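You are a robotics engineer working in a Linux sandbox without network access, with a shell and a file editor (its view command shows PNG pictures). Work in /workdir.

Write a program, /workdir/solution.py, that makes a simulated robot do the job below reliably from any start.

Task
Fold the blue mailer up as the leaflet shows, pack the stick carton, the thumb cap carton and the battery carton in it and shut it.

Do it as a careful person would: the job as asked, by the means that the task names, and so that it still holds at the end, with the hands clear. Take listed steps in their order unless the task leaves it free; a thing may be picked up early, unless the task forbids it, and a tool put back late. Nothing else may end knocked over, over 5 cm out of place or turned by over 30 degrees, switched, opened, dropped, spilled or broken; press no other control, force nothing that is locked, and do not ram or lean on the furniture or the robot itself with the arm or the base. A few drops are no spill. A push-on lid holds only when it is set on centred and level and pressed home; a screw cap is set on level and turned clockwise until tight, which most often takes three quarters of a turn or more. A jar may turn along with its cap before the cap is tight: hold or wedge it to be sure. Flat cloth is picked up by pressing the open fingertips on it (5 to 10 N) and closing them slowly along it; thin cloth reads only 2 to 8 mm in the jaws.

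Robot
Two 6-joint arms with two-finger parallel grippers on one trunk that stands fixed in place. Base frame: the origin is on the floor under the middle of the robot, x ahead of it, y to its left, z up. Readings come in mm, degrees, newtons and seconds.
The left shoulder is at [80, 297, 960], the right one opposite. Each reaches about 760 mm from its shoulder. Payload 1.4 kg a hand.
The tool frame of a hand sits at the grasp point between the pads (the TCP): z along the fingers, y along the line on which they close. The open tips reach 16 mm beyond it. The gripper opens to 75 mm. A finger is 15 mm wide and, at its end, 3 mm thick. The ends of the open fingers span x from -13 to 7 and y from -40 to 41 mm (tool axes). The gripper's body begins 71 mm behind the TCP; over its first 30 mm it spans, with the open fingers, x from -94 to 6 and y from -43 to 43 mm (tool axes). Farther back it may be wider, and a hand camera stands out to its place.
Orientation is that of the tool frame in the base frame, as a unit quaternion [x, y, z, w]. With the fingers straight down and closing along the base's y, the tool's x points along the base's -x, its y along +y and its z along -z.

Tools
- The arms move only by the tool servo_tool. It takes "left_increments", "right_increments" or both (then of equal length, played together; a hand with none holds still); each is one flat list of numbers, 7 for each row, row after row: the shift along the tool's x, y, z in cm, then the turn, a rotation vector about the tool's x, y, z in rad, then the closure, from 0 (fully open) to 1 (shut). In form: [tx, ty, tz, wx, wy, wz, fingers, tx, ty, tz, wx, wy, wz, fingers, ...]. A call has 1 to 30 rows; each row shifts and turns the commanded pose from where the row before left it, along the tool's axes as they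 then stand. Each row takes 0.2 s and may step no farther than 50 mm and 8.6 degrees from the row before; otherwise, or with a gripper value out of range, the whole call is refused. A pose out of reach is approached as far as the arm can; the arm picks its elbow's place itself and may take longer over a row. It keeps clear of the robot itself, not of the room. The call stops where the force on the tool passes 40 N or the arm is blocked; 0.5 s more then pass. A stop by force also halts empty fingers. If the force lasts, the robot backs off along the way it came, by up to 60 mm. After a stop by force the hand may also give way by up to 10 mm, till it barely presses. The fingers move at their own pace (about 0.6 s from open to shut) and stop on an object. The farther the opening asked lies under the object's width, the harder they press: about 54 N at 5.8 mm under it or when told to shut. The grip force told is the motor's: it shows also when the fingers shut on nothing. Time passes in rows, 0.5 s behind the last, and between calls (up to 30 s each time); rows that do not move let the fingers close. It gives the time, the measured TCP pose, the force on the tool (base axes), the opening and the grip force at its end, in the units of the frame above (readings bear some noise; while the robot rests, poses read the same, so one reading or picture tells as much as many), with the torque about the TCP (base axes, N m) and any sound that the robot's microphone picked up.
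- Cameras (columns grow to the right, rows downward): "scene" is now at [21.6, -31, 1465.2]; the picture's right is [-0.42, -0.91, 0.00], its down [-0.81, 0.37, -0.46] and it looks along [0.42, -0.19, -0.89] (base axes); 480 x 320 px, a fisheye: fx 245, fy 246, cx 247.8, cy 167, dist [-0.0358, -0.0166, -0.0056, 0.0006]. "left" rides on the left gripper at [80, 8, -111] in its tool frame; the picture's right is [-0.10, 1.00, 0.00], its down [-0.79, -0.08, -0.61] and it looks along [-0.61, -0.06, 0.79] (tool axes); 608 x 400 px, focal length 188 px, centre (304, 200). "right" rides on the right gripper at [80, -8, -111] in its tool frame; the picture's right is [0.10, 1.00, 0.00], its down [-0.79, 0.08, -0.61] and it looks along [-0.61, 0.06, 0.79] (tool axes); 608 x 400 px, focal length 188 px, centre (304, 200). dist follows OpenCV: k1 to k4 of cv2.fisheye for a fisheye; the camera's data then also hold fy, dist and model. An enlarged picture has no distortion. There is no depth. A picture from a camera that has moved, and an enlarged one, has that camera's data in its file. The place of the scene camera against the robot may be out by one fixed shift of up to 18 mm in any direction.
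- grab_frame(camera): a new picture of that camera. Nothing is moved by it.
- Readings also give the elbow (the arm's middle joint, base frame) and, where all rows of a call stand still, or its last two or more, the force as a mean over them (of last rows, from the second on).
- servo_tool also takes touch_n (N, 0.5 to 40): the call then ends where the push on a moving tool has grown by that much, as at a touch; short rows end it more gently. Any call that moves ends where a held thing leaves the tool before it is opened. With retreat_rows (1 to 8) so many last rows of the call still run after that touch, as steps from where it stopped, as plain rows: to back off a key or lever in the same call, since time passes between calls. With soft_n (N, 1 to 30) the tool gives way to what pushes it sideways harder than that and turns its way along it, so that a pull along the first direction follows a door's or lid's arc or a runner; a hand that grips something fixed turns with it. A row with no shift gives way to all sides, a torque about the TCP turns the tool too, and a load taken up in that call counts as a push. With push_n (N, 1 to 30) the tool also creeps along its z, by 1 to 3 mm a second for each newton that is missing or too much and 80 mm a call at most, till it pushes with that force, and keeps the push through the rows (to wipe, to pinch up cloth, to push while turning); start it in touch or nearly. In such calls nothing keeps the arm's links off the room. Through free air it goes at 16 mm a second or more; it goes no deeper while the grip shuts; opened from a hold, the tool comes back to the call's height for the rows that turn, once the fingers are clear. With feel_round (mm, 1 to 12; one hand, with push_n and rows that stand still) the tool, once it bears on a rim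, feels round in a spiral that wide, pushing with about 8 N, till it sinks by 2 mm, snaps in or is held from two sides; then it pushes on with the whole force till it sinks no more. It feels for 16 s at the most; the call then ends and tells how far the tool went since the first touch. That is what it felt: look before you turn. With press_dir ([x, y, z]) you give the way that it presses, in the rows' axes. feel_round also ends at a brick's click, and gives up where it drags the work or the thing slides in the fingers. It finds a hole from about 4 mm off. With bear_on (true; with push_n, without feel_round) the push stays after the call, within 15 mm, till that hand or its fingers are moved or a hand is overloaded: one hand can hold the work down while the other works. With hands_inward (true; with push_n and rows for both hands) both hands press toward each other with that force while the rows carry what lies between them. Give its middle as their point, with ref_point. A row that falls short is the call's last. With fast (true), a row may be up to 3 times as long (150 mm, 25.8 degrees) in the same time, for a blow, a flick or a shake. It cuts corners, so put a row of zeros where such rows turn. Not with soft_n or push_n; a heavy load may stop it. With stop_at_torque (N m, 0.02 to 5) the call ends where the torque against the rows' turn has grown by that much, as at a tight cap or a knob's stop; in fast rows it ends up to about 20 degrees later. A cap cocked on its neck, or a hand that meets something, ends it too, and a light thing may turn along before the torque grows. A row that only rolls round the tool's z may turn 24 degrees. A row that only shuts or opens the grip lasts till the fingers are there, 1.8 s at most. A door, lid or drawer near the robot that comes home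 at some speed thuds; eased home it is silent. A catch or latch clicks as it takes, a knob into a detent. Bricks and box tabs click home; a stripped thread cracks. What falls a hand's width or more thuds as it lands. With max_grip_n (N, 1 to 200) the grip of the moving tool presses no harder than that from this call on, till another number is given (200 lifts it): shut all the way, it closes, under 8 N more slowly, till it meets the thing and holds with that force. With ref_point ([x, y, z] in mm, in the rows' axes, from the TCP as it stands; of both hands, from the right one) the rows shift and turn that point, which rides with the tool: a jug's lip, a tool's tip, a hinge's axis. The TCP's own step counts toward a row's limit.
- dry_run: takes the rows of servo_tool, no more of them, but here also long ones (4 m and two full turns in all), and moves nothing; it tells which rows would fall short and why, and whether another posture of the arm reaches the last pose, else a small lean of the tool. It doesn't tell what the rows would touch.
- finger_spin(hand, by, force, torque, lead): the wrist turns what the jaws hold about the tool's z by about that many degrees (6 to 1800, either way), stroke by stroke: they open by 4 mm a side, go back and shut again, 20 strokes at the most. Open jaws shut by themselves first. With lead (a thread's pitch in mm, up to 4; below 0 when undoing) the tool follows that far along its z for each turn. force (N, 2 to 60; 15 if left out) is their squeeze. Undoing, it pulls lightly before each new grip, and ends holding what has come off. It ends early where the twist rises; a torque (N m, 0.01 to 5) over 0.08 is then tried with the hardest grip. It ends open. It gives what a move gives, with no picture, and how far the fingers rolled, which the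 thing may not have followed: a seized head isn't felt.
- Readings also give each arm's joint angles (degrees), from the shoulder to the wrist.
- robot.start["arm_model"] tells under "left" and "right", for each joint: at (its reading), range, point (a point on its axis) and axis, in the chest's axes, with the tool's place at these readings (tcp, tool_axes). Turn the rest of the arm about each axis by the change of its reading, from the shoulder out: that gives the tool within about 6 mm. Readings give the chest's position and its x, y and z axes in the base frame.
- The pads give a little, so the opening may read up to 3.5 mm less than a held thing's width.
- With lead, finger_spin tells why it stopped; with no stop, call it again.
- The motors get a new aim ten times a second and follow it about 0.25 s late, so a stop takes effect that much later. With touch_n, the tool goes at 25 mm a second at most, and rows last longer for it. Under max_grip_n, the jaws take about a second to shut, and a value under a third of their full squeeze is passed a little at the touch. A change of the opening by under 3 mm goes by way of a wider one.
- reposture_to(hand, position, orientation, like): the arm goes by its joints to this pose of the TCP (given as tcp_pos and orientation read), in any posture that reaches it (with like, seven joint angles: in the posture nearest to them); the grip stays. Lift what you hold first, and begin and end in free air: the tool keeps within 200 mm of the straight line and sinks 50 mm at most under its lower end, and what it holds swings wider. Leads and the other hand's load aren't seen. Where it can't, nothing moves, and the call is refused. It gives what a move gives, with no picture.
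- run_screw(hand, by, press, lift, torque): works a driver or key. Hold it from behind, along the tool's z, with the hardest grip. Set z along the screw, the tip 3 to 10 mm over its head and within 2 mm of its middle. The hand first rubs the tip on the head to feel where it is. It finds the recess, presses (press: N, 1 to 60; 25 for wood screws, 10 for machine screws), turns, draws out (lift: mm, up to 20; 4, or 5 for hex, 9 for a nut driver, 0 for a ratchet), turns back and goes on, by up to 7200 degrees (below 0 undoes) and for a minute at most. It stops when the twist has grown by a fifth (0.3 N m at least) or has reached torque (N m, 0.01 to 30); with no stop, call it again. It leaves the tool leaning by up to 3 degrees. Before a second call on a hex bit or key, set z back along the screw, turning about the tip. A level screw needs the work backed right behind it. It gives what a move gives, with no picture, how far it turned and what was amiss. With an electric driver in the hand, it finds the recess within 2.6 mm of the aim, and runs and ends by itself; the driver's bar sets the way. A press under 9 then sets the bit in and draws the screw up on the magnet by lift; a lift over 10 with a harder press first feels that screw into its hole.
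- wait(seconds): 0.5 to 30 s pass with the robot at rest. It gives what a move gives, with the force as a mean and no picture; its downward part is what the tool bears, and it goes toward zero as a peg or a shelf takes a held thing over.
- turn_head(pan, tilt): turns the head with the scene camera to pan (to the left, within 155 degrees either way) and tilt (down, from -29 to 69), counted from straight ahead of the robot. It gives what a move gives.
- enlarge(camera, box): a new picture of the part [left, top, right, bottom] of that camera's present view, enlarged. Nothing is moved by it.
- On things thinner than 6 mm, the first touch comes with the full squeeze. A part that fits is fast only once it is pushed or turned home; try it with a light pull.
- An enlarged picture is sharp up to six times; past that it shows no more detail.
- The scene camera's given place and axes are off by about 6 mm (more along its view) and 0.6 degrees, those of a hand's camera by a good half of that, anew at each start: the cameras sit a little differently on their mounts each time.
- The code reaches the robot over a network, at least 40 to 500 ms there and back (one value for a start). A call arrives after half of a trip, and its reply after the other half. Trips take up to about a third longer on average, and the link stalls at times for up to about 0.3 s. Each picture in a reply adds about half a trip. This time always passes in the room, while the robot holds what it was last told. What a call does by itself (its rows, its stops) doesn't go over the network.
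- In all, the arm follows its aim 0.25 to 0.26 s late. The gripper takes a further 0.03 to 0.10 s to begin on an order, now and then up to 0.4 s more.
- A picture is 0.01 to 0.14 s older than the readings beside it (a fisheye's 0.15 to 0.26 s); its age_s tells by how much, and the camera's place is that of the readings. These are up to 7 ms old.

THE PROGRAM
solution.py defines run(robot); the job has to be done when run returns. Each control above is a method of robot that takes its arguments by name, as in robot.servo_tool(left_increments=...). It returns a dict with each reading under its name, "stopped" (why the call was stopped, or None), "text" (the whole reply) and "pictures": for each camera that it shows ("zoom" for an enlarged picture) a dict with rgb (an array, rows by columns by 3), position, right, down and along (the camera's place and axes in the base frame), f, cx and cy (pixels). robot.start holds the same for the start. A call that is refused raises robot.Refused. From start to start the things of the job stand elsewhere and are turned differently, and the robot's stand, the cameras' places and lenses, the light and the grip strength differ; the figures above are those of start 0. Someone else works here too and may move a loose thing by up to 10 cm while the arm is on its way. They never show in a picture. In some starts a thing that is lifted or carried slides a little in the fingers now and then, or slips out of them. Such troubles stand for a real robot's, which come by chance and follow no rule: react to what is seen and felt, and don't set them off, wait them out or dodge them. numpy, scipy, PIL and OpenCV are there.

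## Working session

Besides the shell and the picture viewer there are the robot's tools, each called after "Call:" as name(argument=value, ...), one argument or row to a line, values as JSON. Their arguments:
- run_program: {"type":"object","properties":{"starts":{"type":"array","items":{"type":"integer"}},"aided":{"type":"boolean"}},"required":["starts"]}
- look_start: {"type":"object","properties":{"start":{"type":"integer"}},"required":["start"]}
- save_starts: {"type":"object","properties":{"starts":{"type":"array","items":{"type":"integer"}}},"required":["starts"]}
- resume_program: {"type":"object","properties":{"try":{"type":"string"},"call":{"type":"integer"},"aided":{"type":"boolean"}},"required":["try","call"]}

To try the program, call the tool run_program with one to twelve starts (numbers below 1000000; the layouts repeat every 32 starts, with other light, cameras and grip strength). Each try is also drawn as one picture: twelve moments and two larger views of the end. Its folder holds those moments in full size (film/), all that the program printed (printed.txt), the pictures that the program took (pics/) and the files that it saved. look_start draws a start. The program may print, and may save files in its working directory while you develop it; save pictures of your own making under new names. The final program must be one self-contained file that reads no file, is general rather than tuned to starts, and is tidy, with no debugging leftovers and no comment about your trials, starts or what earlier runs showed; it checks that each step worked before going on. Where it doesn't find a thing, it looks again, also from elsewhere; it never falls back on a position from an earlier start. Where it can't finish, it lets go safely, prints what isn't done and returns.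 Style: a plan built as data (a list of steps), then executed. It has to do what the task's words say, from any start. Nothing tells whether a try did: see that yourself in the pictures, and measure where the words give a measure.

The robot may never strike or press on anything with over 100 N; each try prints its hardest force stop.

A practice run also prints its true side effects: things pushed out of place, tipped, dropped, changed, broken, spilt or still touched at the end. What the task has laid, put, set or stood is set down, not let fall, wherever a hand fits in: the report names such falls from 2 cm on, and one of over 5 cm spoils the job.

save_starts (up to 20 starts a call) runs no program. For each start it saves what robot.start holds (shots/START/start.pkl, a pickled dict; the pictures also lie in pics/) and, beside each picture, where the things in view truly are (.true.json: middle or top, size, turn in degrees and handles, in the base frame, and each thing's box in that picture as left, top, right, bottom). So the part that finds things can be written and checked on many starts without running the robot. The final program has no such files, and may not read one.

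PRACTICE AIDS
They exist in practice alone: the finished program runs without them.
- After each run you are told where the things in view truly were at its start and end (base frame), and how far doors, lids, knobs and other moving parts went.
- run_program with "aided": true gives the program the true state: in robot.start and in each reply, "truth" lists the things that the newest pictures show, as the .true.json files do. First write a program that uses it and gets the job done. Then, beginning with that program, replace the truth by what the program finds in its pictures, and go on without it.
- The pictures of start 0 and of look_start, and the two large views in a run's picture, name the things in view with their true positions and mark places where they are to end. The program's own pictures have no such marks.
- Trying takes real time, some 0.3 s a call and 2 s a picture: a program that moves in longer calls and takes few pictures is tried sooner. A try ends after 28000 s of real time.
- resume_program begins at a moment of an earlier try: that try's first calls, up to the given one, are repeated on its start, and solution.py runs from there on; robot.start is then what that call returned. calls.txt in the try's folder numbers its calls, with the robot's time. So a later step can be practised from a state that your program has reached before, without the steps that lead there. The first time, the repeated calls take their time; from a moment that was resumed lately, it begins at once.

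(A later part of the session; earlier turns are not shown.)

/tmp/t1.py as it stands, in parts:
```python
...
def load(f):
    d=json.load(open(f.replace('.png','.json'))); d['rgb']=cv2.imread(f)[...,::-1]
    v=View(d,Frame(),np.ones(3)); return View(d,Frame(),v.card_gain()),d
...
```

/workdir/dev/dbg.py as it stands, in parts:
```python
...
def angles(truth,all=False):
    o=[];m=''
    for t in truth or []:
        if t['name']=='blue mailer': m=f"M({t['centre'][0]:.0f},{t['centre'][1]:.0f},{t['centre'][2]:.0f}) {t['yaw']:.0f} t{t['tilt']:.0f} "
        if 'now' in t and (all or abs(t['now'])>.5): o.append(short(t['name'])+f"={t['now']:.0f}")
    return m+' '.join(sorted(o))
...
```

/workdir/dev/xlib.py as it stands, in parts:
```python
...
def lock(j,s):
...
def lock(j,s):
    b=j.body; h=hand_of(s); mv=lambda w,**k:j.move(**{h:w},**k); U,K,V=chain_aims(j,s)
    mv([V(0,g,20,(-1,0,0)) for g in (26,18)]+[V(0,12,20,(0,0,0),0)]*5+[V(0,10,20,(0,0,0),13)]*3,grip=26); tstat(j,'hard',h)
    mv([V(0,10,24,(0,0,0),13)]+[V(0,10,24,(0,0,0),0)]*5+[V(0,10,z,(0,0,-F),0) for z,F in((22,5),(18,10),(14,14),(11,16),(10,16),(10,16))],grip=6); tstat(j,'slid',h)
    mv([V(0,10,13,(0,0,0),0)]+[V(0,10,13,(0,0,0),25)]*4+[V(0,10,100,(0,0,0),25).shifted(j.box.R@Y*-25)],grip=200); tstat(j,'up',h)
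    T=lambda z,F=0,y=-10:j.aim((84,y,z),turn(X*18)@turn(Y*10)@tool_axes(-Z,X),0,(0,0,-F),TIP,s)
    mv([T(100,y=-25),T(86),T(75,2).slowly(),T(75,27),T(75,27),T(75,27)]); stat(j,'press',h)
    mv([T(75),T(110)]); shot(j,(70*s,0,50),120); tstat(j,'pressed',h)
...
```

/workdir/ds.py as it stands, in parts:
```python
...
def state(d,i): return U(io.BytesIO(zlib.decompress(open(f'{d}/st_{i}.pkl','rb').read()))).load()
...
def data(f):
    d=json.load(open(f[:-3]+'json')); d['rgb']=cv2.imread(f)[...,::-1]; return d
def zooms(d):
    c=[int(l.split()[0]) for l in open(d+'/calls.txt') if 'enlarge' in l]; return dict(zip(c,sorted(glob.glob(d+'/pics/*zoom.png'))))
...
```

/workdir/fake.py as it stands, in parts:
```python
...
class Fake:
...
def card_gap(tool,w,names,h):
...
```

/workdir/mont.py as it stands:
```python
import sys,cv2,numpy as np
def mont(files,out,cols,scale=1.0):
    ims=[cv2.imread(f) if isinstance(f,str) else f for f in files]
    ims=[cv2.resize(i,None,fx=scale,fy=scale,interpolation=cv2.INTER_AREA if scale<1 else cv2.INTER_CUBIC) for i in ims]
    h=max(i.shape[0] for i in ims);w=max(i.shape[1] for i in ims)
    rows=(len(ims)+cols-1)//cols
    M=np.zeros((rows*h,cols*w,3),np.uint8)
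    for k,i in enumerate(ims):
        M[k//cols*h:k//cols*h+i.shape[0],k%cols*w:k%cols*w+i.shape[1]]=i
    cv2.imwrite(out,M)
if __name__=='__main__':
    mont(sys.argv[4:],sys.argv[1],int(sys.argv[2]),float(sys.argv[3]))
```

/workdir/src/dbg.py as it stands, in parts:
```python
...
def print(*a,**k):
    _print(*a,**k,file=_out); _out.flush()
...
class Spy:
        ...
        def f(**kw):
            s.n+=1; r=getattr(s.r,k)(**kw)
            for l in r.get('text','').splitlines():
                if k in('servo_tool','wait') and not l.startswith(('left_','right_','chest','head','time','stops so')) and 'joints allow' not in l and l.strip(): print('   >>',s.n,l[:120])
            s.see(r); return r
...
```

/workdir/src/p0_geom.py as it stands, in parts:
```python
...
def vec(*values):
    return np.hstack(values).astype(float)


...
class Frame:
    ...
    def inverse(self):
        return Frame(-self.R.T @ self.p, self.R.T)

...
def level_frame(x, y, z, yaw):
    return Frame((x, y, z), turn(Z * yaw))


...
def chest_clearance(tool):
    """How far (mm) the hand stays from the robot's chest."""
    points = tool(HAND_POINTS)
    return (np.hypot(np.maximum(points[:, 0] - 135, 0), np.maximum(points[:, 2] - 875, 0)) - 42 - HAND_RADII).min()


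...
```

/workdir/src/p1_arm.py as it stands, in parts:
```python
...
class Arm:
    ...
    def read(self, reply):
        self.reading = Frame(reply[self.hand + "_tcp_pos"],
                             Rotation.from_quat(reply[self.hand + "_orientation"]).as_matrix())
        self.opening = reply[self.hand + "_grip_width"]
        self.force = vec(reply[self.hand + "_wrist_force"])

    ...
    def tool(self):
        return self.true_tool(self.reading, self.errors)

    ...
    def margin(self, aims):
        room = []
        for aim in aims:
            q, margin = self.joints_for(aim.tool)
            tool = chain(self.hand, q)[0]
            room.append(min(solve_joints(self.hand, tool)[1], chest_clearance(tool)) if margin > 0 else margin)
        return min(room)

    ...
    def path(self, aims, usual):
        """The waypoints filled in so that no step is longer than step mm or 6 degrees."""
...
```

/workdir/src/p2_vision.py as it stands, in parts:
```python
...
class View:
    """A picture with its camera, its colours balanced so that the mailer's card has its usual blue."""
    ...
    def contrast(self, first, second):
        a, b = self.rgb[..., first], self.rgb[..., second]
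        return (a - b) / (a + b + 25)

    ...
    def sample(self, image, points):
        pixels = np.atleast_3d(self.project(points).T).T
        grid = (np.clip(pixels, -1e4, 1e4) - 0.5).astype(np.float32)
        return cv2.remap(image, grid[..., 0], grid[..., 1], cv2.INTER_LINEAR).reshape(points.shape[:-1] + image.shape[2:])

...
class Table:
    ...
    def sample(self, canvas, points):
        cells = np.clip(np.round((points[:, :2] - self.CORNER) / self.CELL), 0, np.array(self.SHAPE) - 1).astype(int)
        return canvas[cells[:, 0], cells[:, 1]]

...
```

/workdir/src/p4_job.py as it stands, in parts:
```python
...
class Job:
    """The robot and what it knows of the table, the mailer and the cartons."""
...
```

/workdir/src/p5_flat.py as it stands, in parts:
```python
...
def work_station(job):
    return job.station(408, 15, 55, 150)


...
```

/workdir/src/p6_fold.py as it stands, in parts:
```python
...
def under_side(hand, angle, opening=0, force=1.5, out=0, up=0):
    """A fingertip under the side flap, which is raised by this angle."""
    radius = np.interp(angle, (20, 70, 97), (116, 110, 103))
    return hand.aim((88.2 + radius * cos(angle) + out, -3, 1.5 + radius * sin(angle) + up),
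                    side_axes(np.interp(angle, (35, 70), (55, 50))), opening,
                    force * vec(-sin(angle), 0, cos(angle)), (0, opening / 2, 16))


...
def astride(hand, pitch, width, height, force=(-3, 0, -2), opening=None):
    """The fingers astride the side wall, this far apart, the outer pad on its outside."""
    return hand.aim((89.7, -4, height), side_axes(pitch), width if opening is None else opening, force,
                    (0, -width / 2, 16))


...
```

```bash
cd /workdir; python3 mont.py m.png 3 1 runs/104_start64/pics/255_zoom.png runs/104_start83/pics/399_zoom.png runs/104_start70/pics/250_zoom.png runs/104_start64/pics/267_zoom.png runs/104_start83/pics/411_zoom.png runs/104_start70/pics/277_zoom.png
cat > x2.py <<'E'
import sys; sys.argv=['x','99:99']
src=open('fake.py').read().split("args=[a for")[0]; exec(src)
np.set_printoptions(precision=0,suppress=True,linewidth=170)
F=Fake(0); J=F.job=Job(F); J.table.front,J.table.right=200,-300; J.box=work_station(J); J.angles.update({'back':90,'front':90}); h=J.left
def show(aims,names=('lid','left wing')):
    h.arm.aim=aims[0]
    for a in h.arm.path(aims,12):
        d,t=card_gap(a.tool,a.opening,names,'left'); d2,t2=card_gap(a.tool,a.opening,('front',),'left')
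        c=J.box.inverse()(a.tool(np.array([(-97,-43,-55),(-97,43,-55),(-94,-43,-101),(-94,43,-101)],float)))*(-1,1,1)
        print(round(a.opening),round(d),t,'| front',round(d2),'| m',round(h.arm.margin([a])),round(chest_clearance(a.tool)),*c)
if __name__=='__main__':
  show([under_side(h, angle) for angle in range(48, 73, 12)]+ [under_side(h, *pose) for pose in ((78, 30), (84, 60), (97, 60))]+[astride(h, *pose) for pose in ((50, 60, 52), (40, 58, 42), (25, 49, 38), (10, 38, 28),(3, 34, 22), (0, 34, 12, (-1, 0, -3)))])
E
python3 x2.py
```

```text
0 76 left wing pt[-62. -43. -42.] tip[-164.   -3.   85.] | front 90 | m 32 77 [227.  43. 186.] [278.  43. 117.] [257.  16. 209.] [308.  16. 140.]
0 71 left wing pt[-62. -43. -42.] tip[-154.   -3.   91.] | front 82 | m 30 75 [216.  40. 194.] [269.  40. 126.] [245.  12. 217.] [298.  12. 149.]
0 68 left wing pt[-58. -18. -38.] tip[-144.   -3.   98.] | front 76 | m 29 73 [206.  37. 202.] [259.  37. 135.] [234.   8. 225.] [288.   8. 157.]
0 63 left wing pt[-60. -18. -40.] tip[-133.   -3.  102.] | front 70 | m 27 72 [194.  34. 207.] [249.  34. 141.] [222.   5. 230.] [276.   5. 163.]
0 62 left wing pt[-65. -20. -43.] tip[-122.   -3.  106.] | front 65 | m 27 71 [183.  32. 213.] [238.  32. 147.] [209.   2. 235.] [265.   2. 169.]
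30 56 left wing pt[-65. -20. -43.] tip[-120.   -3.   96.] | front 59 | m 26 70 [181.  32. 202.] [236.  32. 137.] [208.   2. 225.] [263.   2. 159.]
60 51 left wing pt[-65. -43. -44.] tip[-119.   -3.   84.] | front 54 | m 26 70 [179.  32. 191.] [234.  32. 125.] [206.   2. 214.] [261.   2. 148.]
60 44 left wing pt[-65. -20. -44.] tip[-107.   -3.   83.] | front 51 | m 26 70 [167.  32. 189.] [223.  32. 124.] [194.   2. 212.] [249.   2. 146.]
60 39 left wing pt[-65. -20. -44.] tip[-95.  -3.  81.] | front 48 | m 26 70 [155.  32. 188.] [211.  32. 122.] [182.   2. 210.] [237.   2. 144.]
60 36 left wing pt[-80. -20. -50.] tip[-87.  -3.  79.] | front 42 | m 27 70 [147.  31. 186.] [203.  31. 120.] [174.   1. 208.] [229.   1. 142.]
60 32 left wing pt[-87. -20. -52.] tip[-79.  -4.  77.] | front 36 | m 27 70 [139.  31. 184.] [194.  31. 118.] [166.   1. 206.] [221.   1. 140.]
60 28 left wing pt[-94.   0. -54.] tip[-70.  -4.  75.] | front 30 | m 27 69 [131.  31. 182.] [186.  31. 116.] [158.   1. 204.] [213.   1. 138.]
59 25 left wing pt[-97.  -0. -55.] tip[-69.  -4.  70.] | front 29 | m 28 69 [124.  31. 180.] [183.  31. 118.] [149.   1. 204.] [208.   1. 142.]
59 22 left wing pt[-97.   0. -55.] tip[-68.  -4.  65.] | front 29 | m 29 69 [116.  31. 179.] [179.  31. 120.] [140.   1. 204.] [203.   1. 145.]
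58 20 left wing pt[-97.   0. -55.] tip[-67.  -4.  61.] | front 28 | m 30 69 [109.  31. 176.] [174.  31. 121.] [131.   1. 203.] [197.   1. 148.]
56 20 left wing pt[-97.   0. -55.] tip[-67.  -4.  58.] | front 27 | m 32 69 [101.  31. 176.] [170.  31. 125.] [121.   1. 204.] [191.   1. 153.]
54 20 left wing pt[-97.  -0. -55.] tip[-67.  -4.  54.] | front 26 | m 33 69 [ 93.  31. 175.] [166.  31. 128.] [112.   1. 204.] [184.   1. 158.]
51 19 left wing pt[-97.  20. -55.] tip[-67.  -4.  51.] | front 23 | m 35 69 [ 85.  31. 173.] [161.  31. 132.] [102.   1. 204.] [177.   1. 162.]
49 19 left wing pt[-97.  20. -55.] tip[-67.  -4.  48.] | front 20 | m 36 69 [ 77.  31. 171.] [155.  31. 134.] [ 92.   1. 202.] [170.   1. 166.]
46 19 lid pt[-97. -43. -55.] tip[-68.  -4.  44.] | front 17 | m 38 69 [ 70.  31. 167.] [150.  31. 136.] [ 83.   1. 199.] [163.   1. 168.]
44 19 lid pt[-97. -43. -55.] tip[-69.  -4.  40.] | front 14 | m 40 69 [ 63.  31. 162.] [145.  31. 137.] [ 73.   1. 196.] [155.   1. 170.]
41 19 lid pt[-97. -43. -55.] tip[-70.  -4.  35.] | front 10 | m 42 69 [ 56.  31. 157.] [139.  31. 137.] [ 64.   1. 191.] [148.   1. 171.]
38 19 lid pt[-97. -43. -55.] tip[-71.  -4.  31.] | front 8 | m 44 69 [ 49.  31. 152.] [133.  31. 137.] [ 55.   1. 186.] [139.   1. 172.]
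36 19 lid pt[-97. -43. -55.] tip[-72.  -4.  27.] | front 5 | m 45 69 [ 42.  31. 146.] [128.  31. 137.] [ 46.   1. 181.] [132.   1. 171.]
34 19 lid pt[-97. -43. -55.] tip[-73.  -4.  23.] | front 1 | m 47 69 [ 36.  31. 140.] [122.  31. 136.] [ 38.   1. 175.] [124.   1. 170.]
34 19 lid pt[-97. -43. -55.] tip[-73.  -4.  12.] | front 1 | m 49 69 [ 30.  31. 127.] [116.  31. 127.] [ 30.   1. 162.] [116.   1. 162.]
```

View /workdir/m.png

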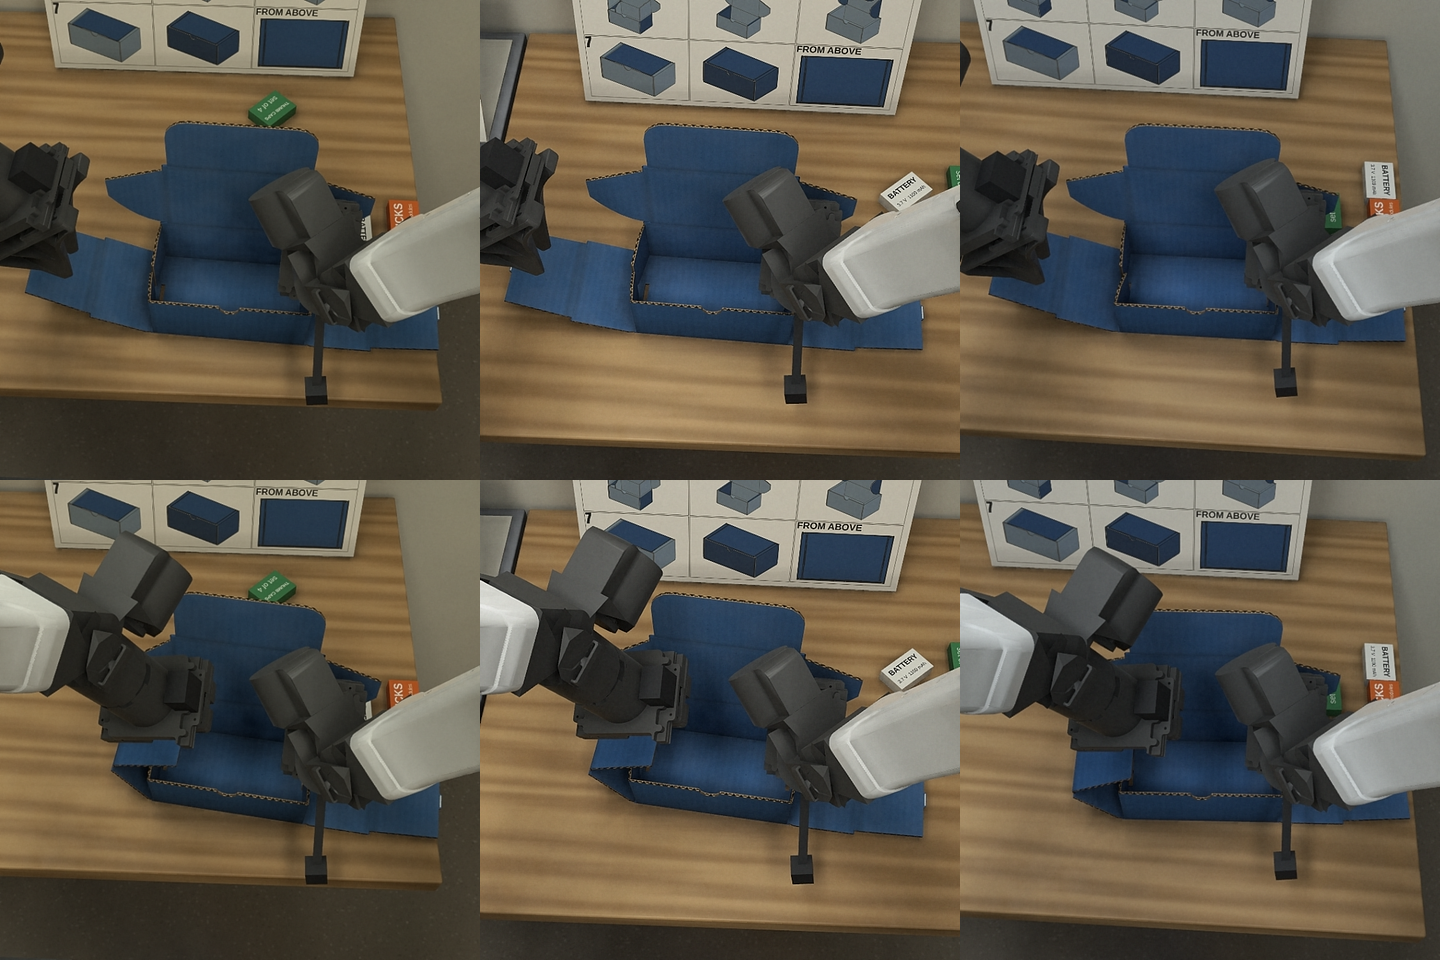

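```bash
cd /workdir
cat > x3.py <<'E'
from ds import *
def pics(d,kind):
    c=[int(l.split()[0]) for l in open(d+'/calls.txt') if 'grab_frame' in l and kind in l]; return dict(zip(c,[f for f in sorted(glob.glob(d+f'/pics/*{kind}.png')) if not f.split('/')[-1].startswith('000')]))
if __name__=='__main__':
  for s,c in ((64,55),(68,90),(87,40),(87,50),(76,63),(76,42)):
    d=f'runs/104_start{s}'; p=pics(d,'right'); k=max(k for k in p if k<=c); print(p[k],end=' ')
E
sed -n 30,45p runs/104_start76/calls.txt | cut -c1-120; F=$(python3 x3.py); echo $F; python3 mont.py m.png 3 1 $F
```

```text
30 66.0 s grab_frame
31 70.1 s servo_tool
32 70.3 s enlarge
33 70.6 s grab_frame
34 74.0 s servo_tool
35 74.2 s grab_frame
36 77.3 s servo_tool
37 80.6 s servo_tool
38 80.8 s grab_frame
39 84.2 s servo_tool
40 86.4 s servo_tool
41 86.6 s grab_frame
42 88.8 s servo_tool
43 89.0 s grab_frame
44 92.3 s servo_tool
45 92.4 s grab_frame
Traceback (most recent call last):
  File "/workdir/x3.py", line 6, in <module>
    d=f'runs/104_start{s}'; p=pics(d,'right'); k=max(k for k in p if k<=c); print(p[k],end=' ')
                                                 ~~~^^^^^^^^^^^^^^^^^^^^^^
ValueError: max() iterable argument is empty
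Traceback (most recent call last):
  File "/workdir/mont.py", line 12, in <module>
    mont(sys.argv[4:],sys.argv[1],int(sys.argv[2]),float(sys.argv[3]))
    ~~~~^^^^^^^^^^^^^^^^^^^^^^^^^^^^^^^^^^^^^^^^^^^^^^^^^^^^^^^^^^^^^^
  File "/workdir/mont.py", line 5, in mont
    h=max(i.shape[0] for i in ims);w=max(i.shape[1] for i in ims)
ValueError: max() iterable argument is empty
```

View /workdir/m.png

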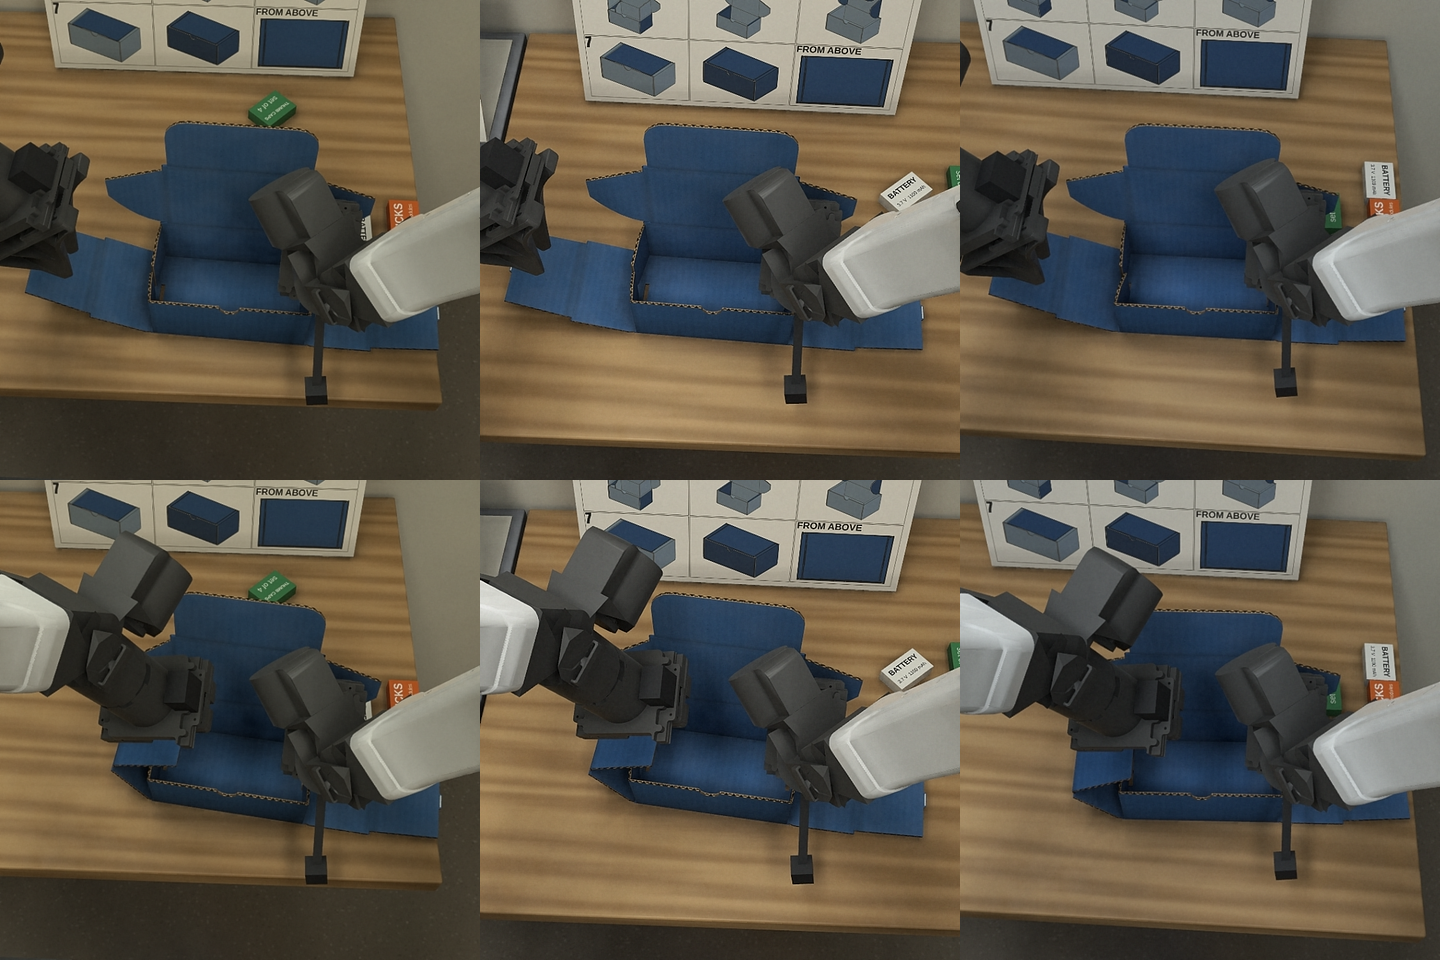

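```bash
cd /workdir; cat >> ds.py <<'E'
def grabs(d):
    c=[int(l.split()[0]) for l in open(d+'/calls.txt') if 'grab_frame' in l]
    f=[f for f in sorted(glob.glob(d+'/pics/*.png')) if not f.split('/')[-1].startswith('000') and 'zoom' not in f]
    return c,f
E
python3 - <<'E'
from ds import *
for s in (76,):
    d=f'runs/104_start{s}'; c,f=grabs(d); print(len(c),len(f),c,[x.split('/')[-1] for x in f]); print(zooms(d))
E
```

```text
28 28 [8, 9, 11, 13, 15, 18, 20, 23, 25, 28, 30, 33, 35, 38, 41, 43, 45, 48, 51, 53, 55, 57, 59, 63, 67, 69, 72, 75] ['009_scene.png', '010_scene.png', '012_scene.png', '014_right.png', '017_right.png', '021_right.png', '024_right.png', '028_left.png', '031_left.png', '035_left.png', '038_left.png', '041_scene.png', '043_right.png', '047_right.png', '051_right.png', '053_scene.png', '055_right.png', '059_right.png', '063_right.png', '065_scene.png', '067_right.png', '070_scene.png', '072_scene.png', '077_right.png', '082_scene.png', '084_right.png', '088_right.png', '091_right.png']
{10: 'runs/104_start76/pics/011_zoom.png', 32: 'runs/104_start76/pics/040_zoom.png', 58: 'runs/104_start76/pics/071_zoom.png', 60: 'runs/104_start76/pics/073_zoom.png'}
```

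```bash
cd /workdir; F=$(python3 - <<'E'
from ds import *
for s,c in ((64,55),(68,90),(87,40),(87,50),(76,63),(76,36),(76,39),(76,33),(76,57)):
    d=f'runs/104_start{s}'; p=dict(zip(*grabs(d))); k=max(k for k in p if k<=c); print(p[k],end=' ')
E
); echo $F; python3 mont.py m.png 3 1 $F
```

```text
runs/104_start64/pics/067_right.png runs/104_start68/pics/108_right.png runs/104_start87/pics/048_right.png runs/104_start87/pics/059_right.png runs/104_start76/pics/077_right.png runs/104_start76/pics/043_right.png runs/104_start76/pics/047_right.png runs/104_start76/pics/041_scene.png runs/104_start76/pics/070_scene.png
```

View /workdir/m.png

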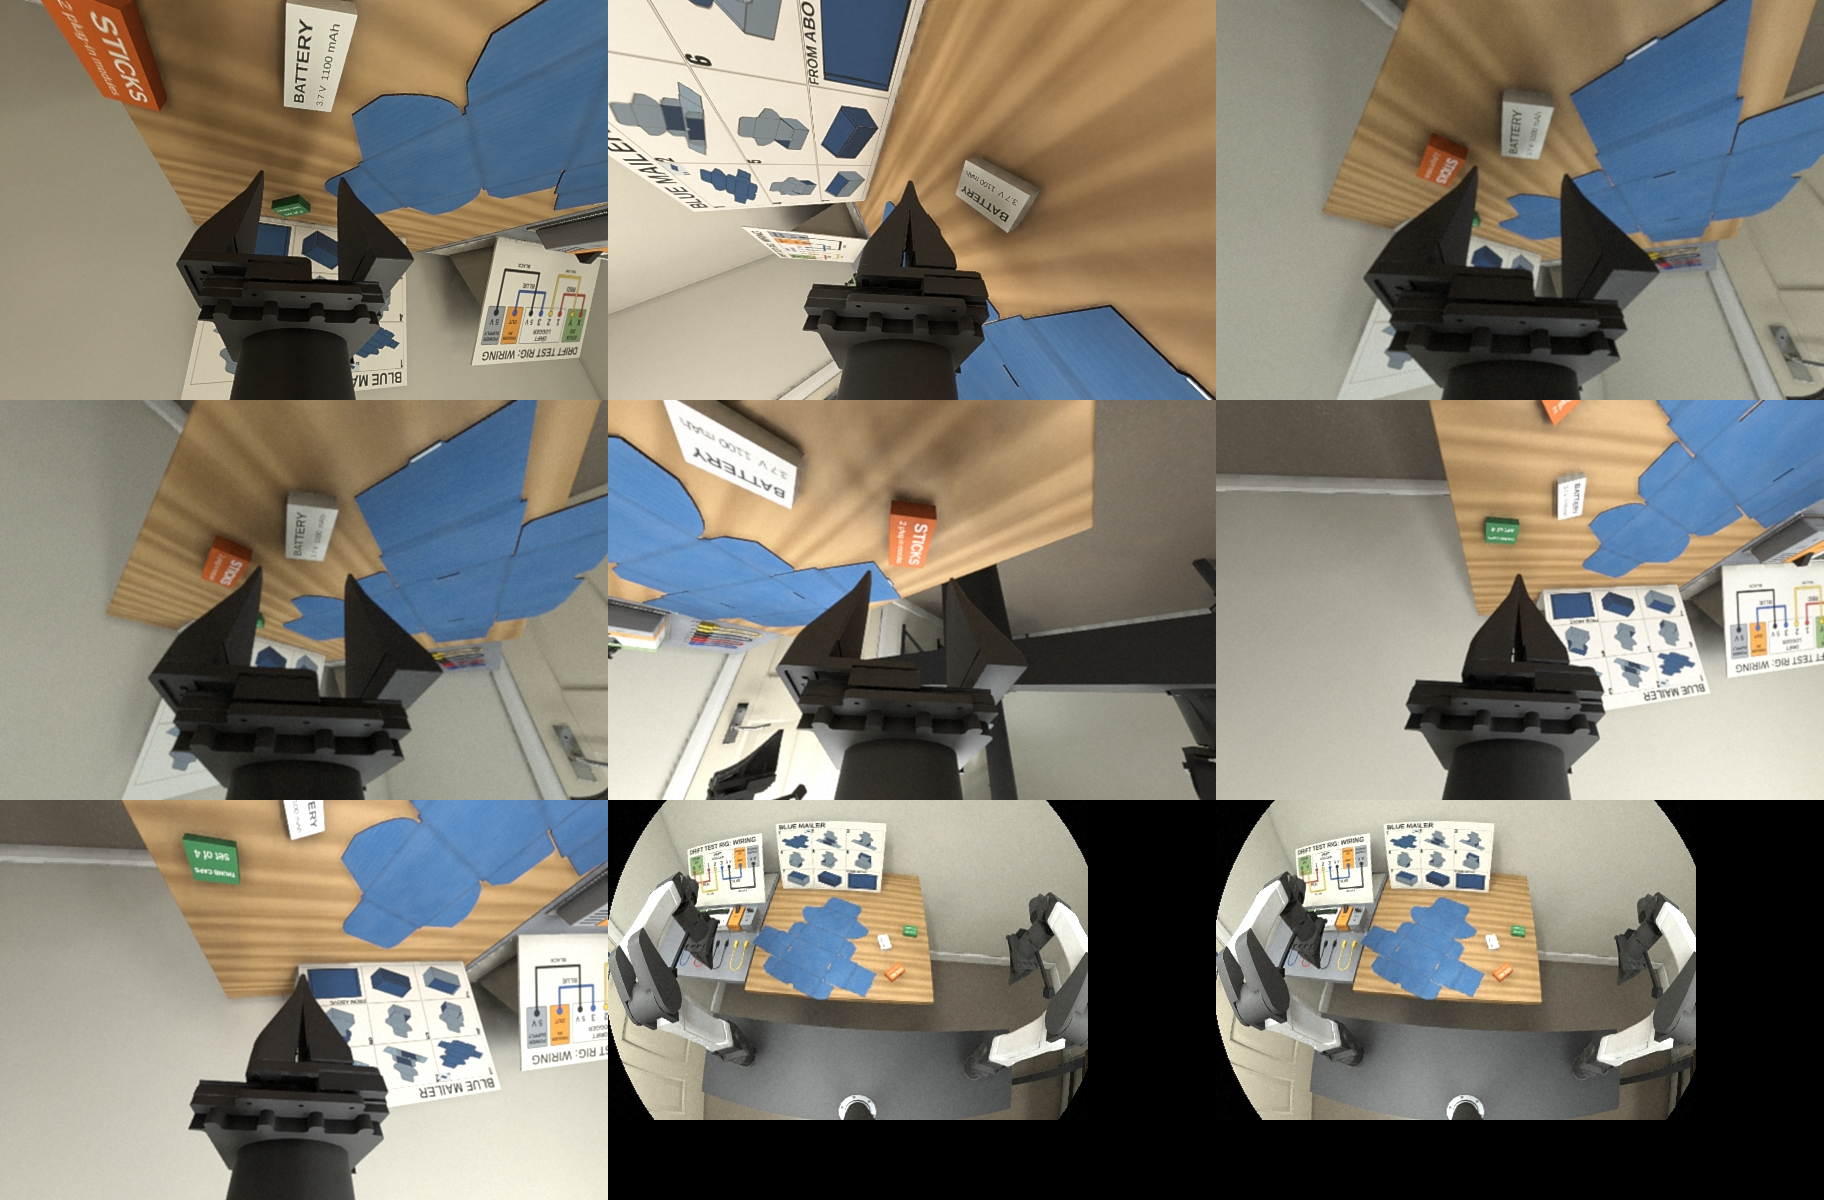

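```bash
cd /workdir; cat > x3.py <<'E'
from ds import *
import json
np.set_printoptions(precision=2)
def q(x): return np.round(np.percentile(x,(10,50,90)),2)
rows=[]
for d in sorted(glob.glob('runs/104_start*'))+sorted(glob.glob('runs/101_start*')):
    s=int(d.split('start')[1]); n=s%32
    T={t['name']:t for f in glob.glob(f'shots/{n}/pics/*.true.json') for t in json.load(open(f))['things']}
    job=state(d,2)[0]; b=job.body; G_=dict(zip(*grabs(d))); n2=state(d,2)[1]
    f=[G_[k] for k in sorted(G_) if k>n2 and 'scene' in G_[k]][0]
    v=View(data(f),b.head_error,b.gains['scene']); out=f'{s:3d} gain {b.gains["scene"]} '
    P=np.dstack([*np.mgrid[-12:13:3,-9:10:3],np.full((9,7),16)]).astype(float)
    wood=v.rgb[v.wood()]; wv=v.wood()
    out+=f'wood b{np.median(v.blue[wv]):.2f} g{q(v.contrast(0,1)[wv])} R{np.median(wood[:,0]):.0f}'
    for name in('stick carton','battery carton','thumb cap carton'):
        t=T[name]; fr=level_frame(t['centre'][0]+job.home[0]*0,t['centre'][1],740,t['yaw'])
        off=job.box.p-vec(T['blue mailer']['centre']); 
        pts=fr(P)
        if name[0]=='s': out+=f' | or g{q(v.sample(v.contrast(0,1),pts))} b{np.median(v.sample(v.blue,pts)):.2f}'
        if name[0]=='b': out+=f' | wh b{np.median(v.sample(v.blue,pts)):.2f} min{np.median(v.sample(v.rgb,pts).min(2)):.0f}'
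        if name[0]=='t': out+=f' | gr {np.median(v.sample(v.contrast(1,0),pts)):.2f} {np.median(v.sample(v.contrast(1,2),pts)):.2f}'
    print(out)
E
python3 x3.py
```

```text
 64 gain [1.07 1.05 1.09] wood b-0.30 g[0.11 0.12 0.13] R143 | or g[0.21 0.25 0.29] b-0.44 | wh b-0.05 min174 | gr 0.20 0.18
 66 gain [1.12 1.09 1.08] wood b-0.30 g[0.11 0.12 0.13] R140 | or g[0.19 0.21 0.25] b-0.40 | wh b-0.16 min114 | gr -0.04 0.20
 68 gain [1.06 1.06 1.04] wood b-0.30 g[0.1  0.11 0.12] R150 | or g[0.18 0.21 0.27] b-0.40 | wh b-0.05 min157 | gr 0.22 0.19
 70 gain [1.08 1.03 0.98] wood b-0.29 g[0.1  0.12 0.13] R139 | or g[0.17 0.26 0.27] b-0.46 | wh b-0.08 min144 | gr 0.18 0.18
 76 gain [0.63 0.62 0.63] wood b-0.26 g[0.09 0.1  0.11] R131 | or g[0.08 0.14 0.18] b-0.30 | wh b-0.01 min148 | gr 0.19 0.15
 81 gain [0.94 0.87 0.85] wood b-0.28 g[0.1  0.11 0.12] R153 | or g[0.19 0.22 0.26] b-0.39 | wh b-0.05 min168 | gr 0.20 0.17
 83 gain [0.91 0.89 0.88] wood b-0.29 g[0.1  0.11 0.12] R127 | or g[0.2  0.24 0.28] b-0.43 | wh b-0.05 min141 | gr 0.20 0.17
 87 gain [0.81 0.83 0.84] wood b-0.28 g[0.1  0.11 0.12] R128 | or g[0.19 0.22 0.25] b-0.40 | wh b-0.04 min159 | gr 0.16 0.17
 88 gain [0.93 0.93 0.95] wood b-0.29 g[0.1  0.12 0.13] R133 | or g[0.27 0.28 0.28] b-0.51 | wh b-0.06 min148 | gr 0.15 0.18
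 91 gain [1.03 1.08 1.07] wood b-0.29 g[0.1  0.11 0.12] R153 | or g[0.2  0.25 0.27] b-0.46 | wh b-0.05 min182 | gr 0.20 0.18
 92 gain [0.7  0.74 0.77] wood b-0.27 g[0.09 0.1  0.11] R129 | or g[0.18 0.19 0.25] b-0.37 | wh b-0.05 min125 | gr 0.18 0.18
 94 gain [0.83 0.8  0.74] wood b-0.27 g[0.09 0.1  0.11] R147 | or g[0.16 0.24 0.25] b-0.43 | wh b-0.05 min180 | gr 0.18 0.16
  0 gain [1.03 1.   1.  ] wood b-0.30 g[0.1  0.12 0.13] R137 | or g[0.12 0.14 0.24] b-0.33 | wh b-0.21 min97 | gr -0.09 0.18
  1 gain [0.88 0.9  0.89] wood b-0.28 g[0.09 0.11 0.12] R144 | or g[0.17 0.2  0.24] b-0.38 | wh b-0.07 min144 | gr 0.15 0.18
 10 gain [1.14 1.08 1.  ] wood b-0.29 g[0.1  0.12 0.13] R160 | or g[0.19 0.23 0.27] b-0.41 | wh b-0.08 min178 | gr 0.18 0.18
 13 gain [0.91 0.94 0.96] wood b-0.28 g[0.09 0.11 0.12] R147 | or g[0.18 0.19 0.24] b-0.36 | wh b-0.05 min166 | gr 0.16 0.17
 16 gain [0.72 0.75 0.76] wood b-0.28 g[0.09 0.11 0.12] R131 | or g[0.18 0.22 0.31] b-0.40 | wh b-0.04 min164 | gr 0.19 0.17
 20 gain [1.04 1.08 1.08] wood b-0.29 g[0.1  0.12 0.13] R146 | or g[0.2  0.23 0.27] b-0.42 | wh b-0.05 min157 | gr 0.18 0.18
 22 gain [0.94 0.93 0.92] wood b-0.29 g[0.1  0.11 0.12] R130 | or g[0.22 0.27 0.29] b-0.48 | wh b-0.06 min132 | gr 0.19 0.18
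 25 gain [0.89 0.93 0.93] wood b-0.29 g[0.1  0.11 0.12] R135 | or g[0.2  0.25 0.28] b-0.46 | wh b-0.05 min164 | gr 0.19 0.17
 29 gain [0.96 0.93 0.93] wood b-0.29 g[0.1  0.11 0.13] R132 | or g[0.24 0.27 0.28] b-0.49 | wh b-0.05 min154 | gr 0.16 0.19
  3 gain [0.93 0.92 0.99] wood b-0.28 g[0.1  0.11 0.12] R142 | or g[0.18 0.26 0.27] b-0.47 | wh b-0.04 min185 | gr 0.18 0.18
 31 gain [0.87 0.92 0.95] wood b-0.28 g[0.09 0.1  0.12] R141 | or g[0.17 0.21 0.26] b-0.39 | wh b-0.04 min174 | gr 0.17 0.17
  9 gain [0.88 0.86 0.83] wood b-0.28 g[0.09 0.11 0.12] R140 | or g[0.19 0.24 0.26] b-0.47 | wh b-0.05 min162 | gr 0.16 0.18
```

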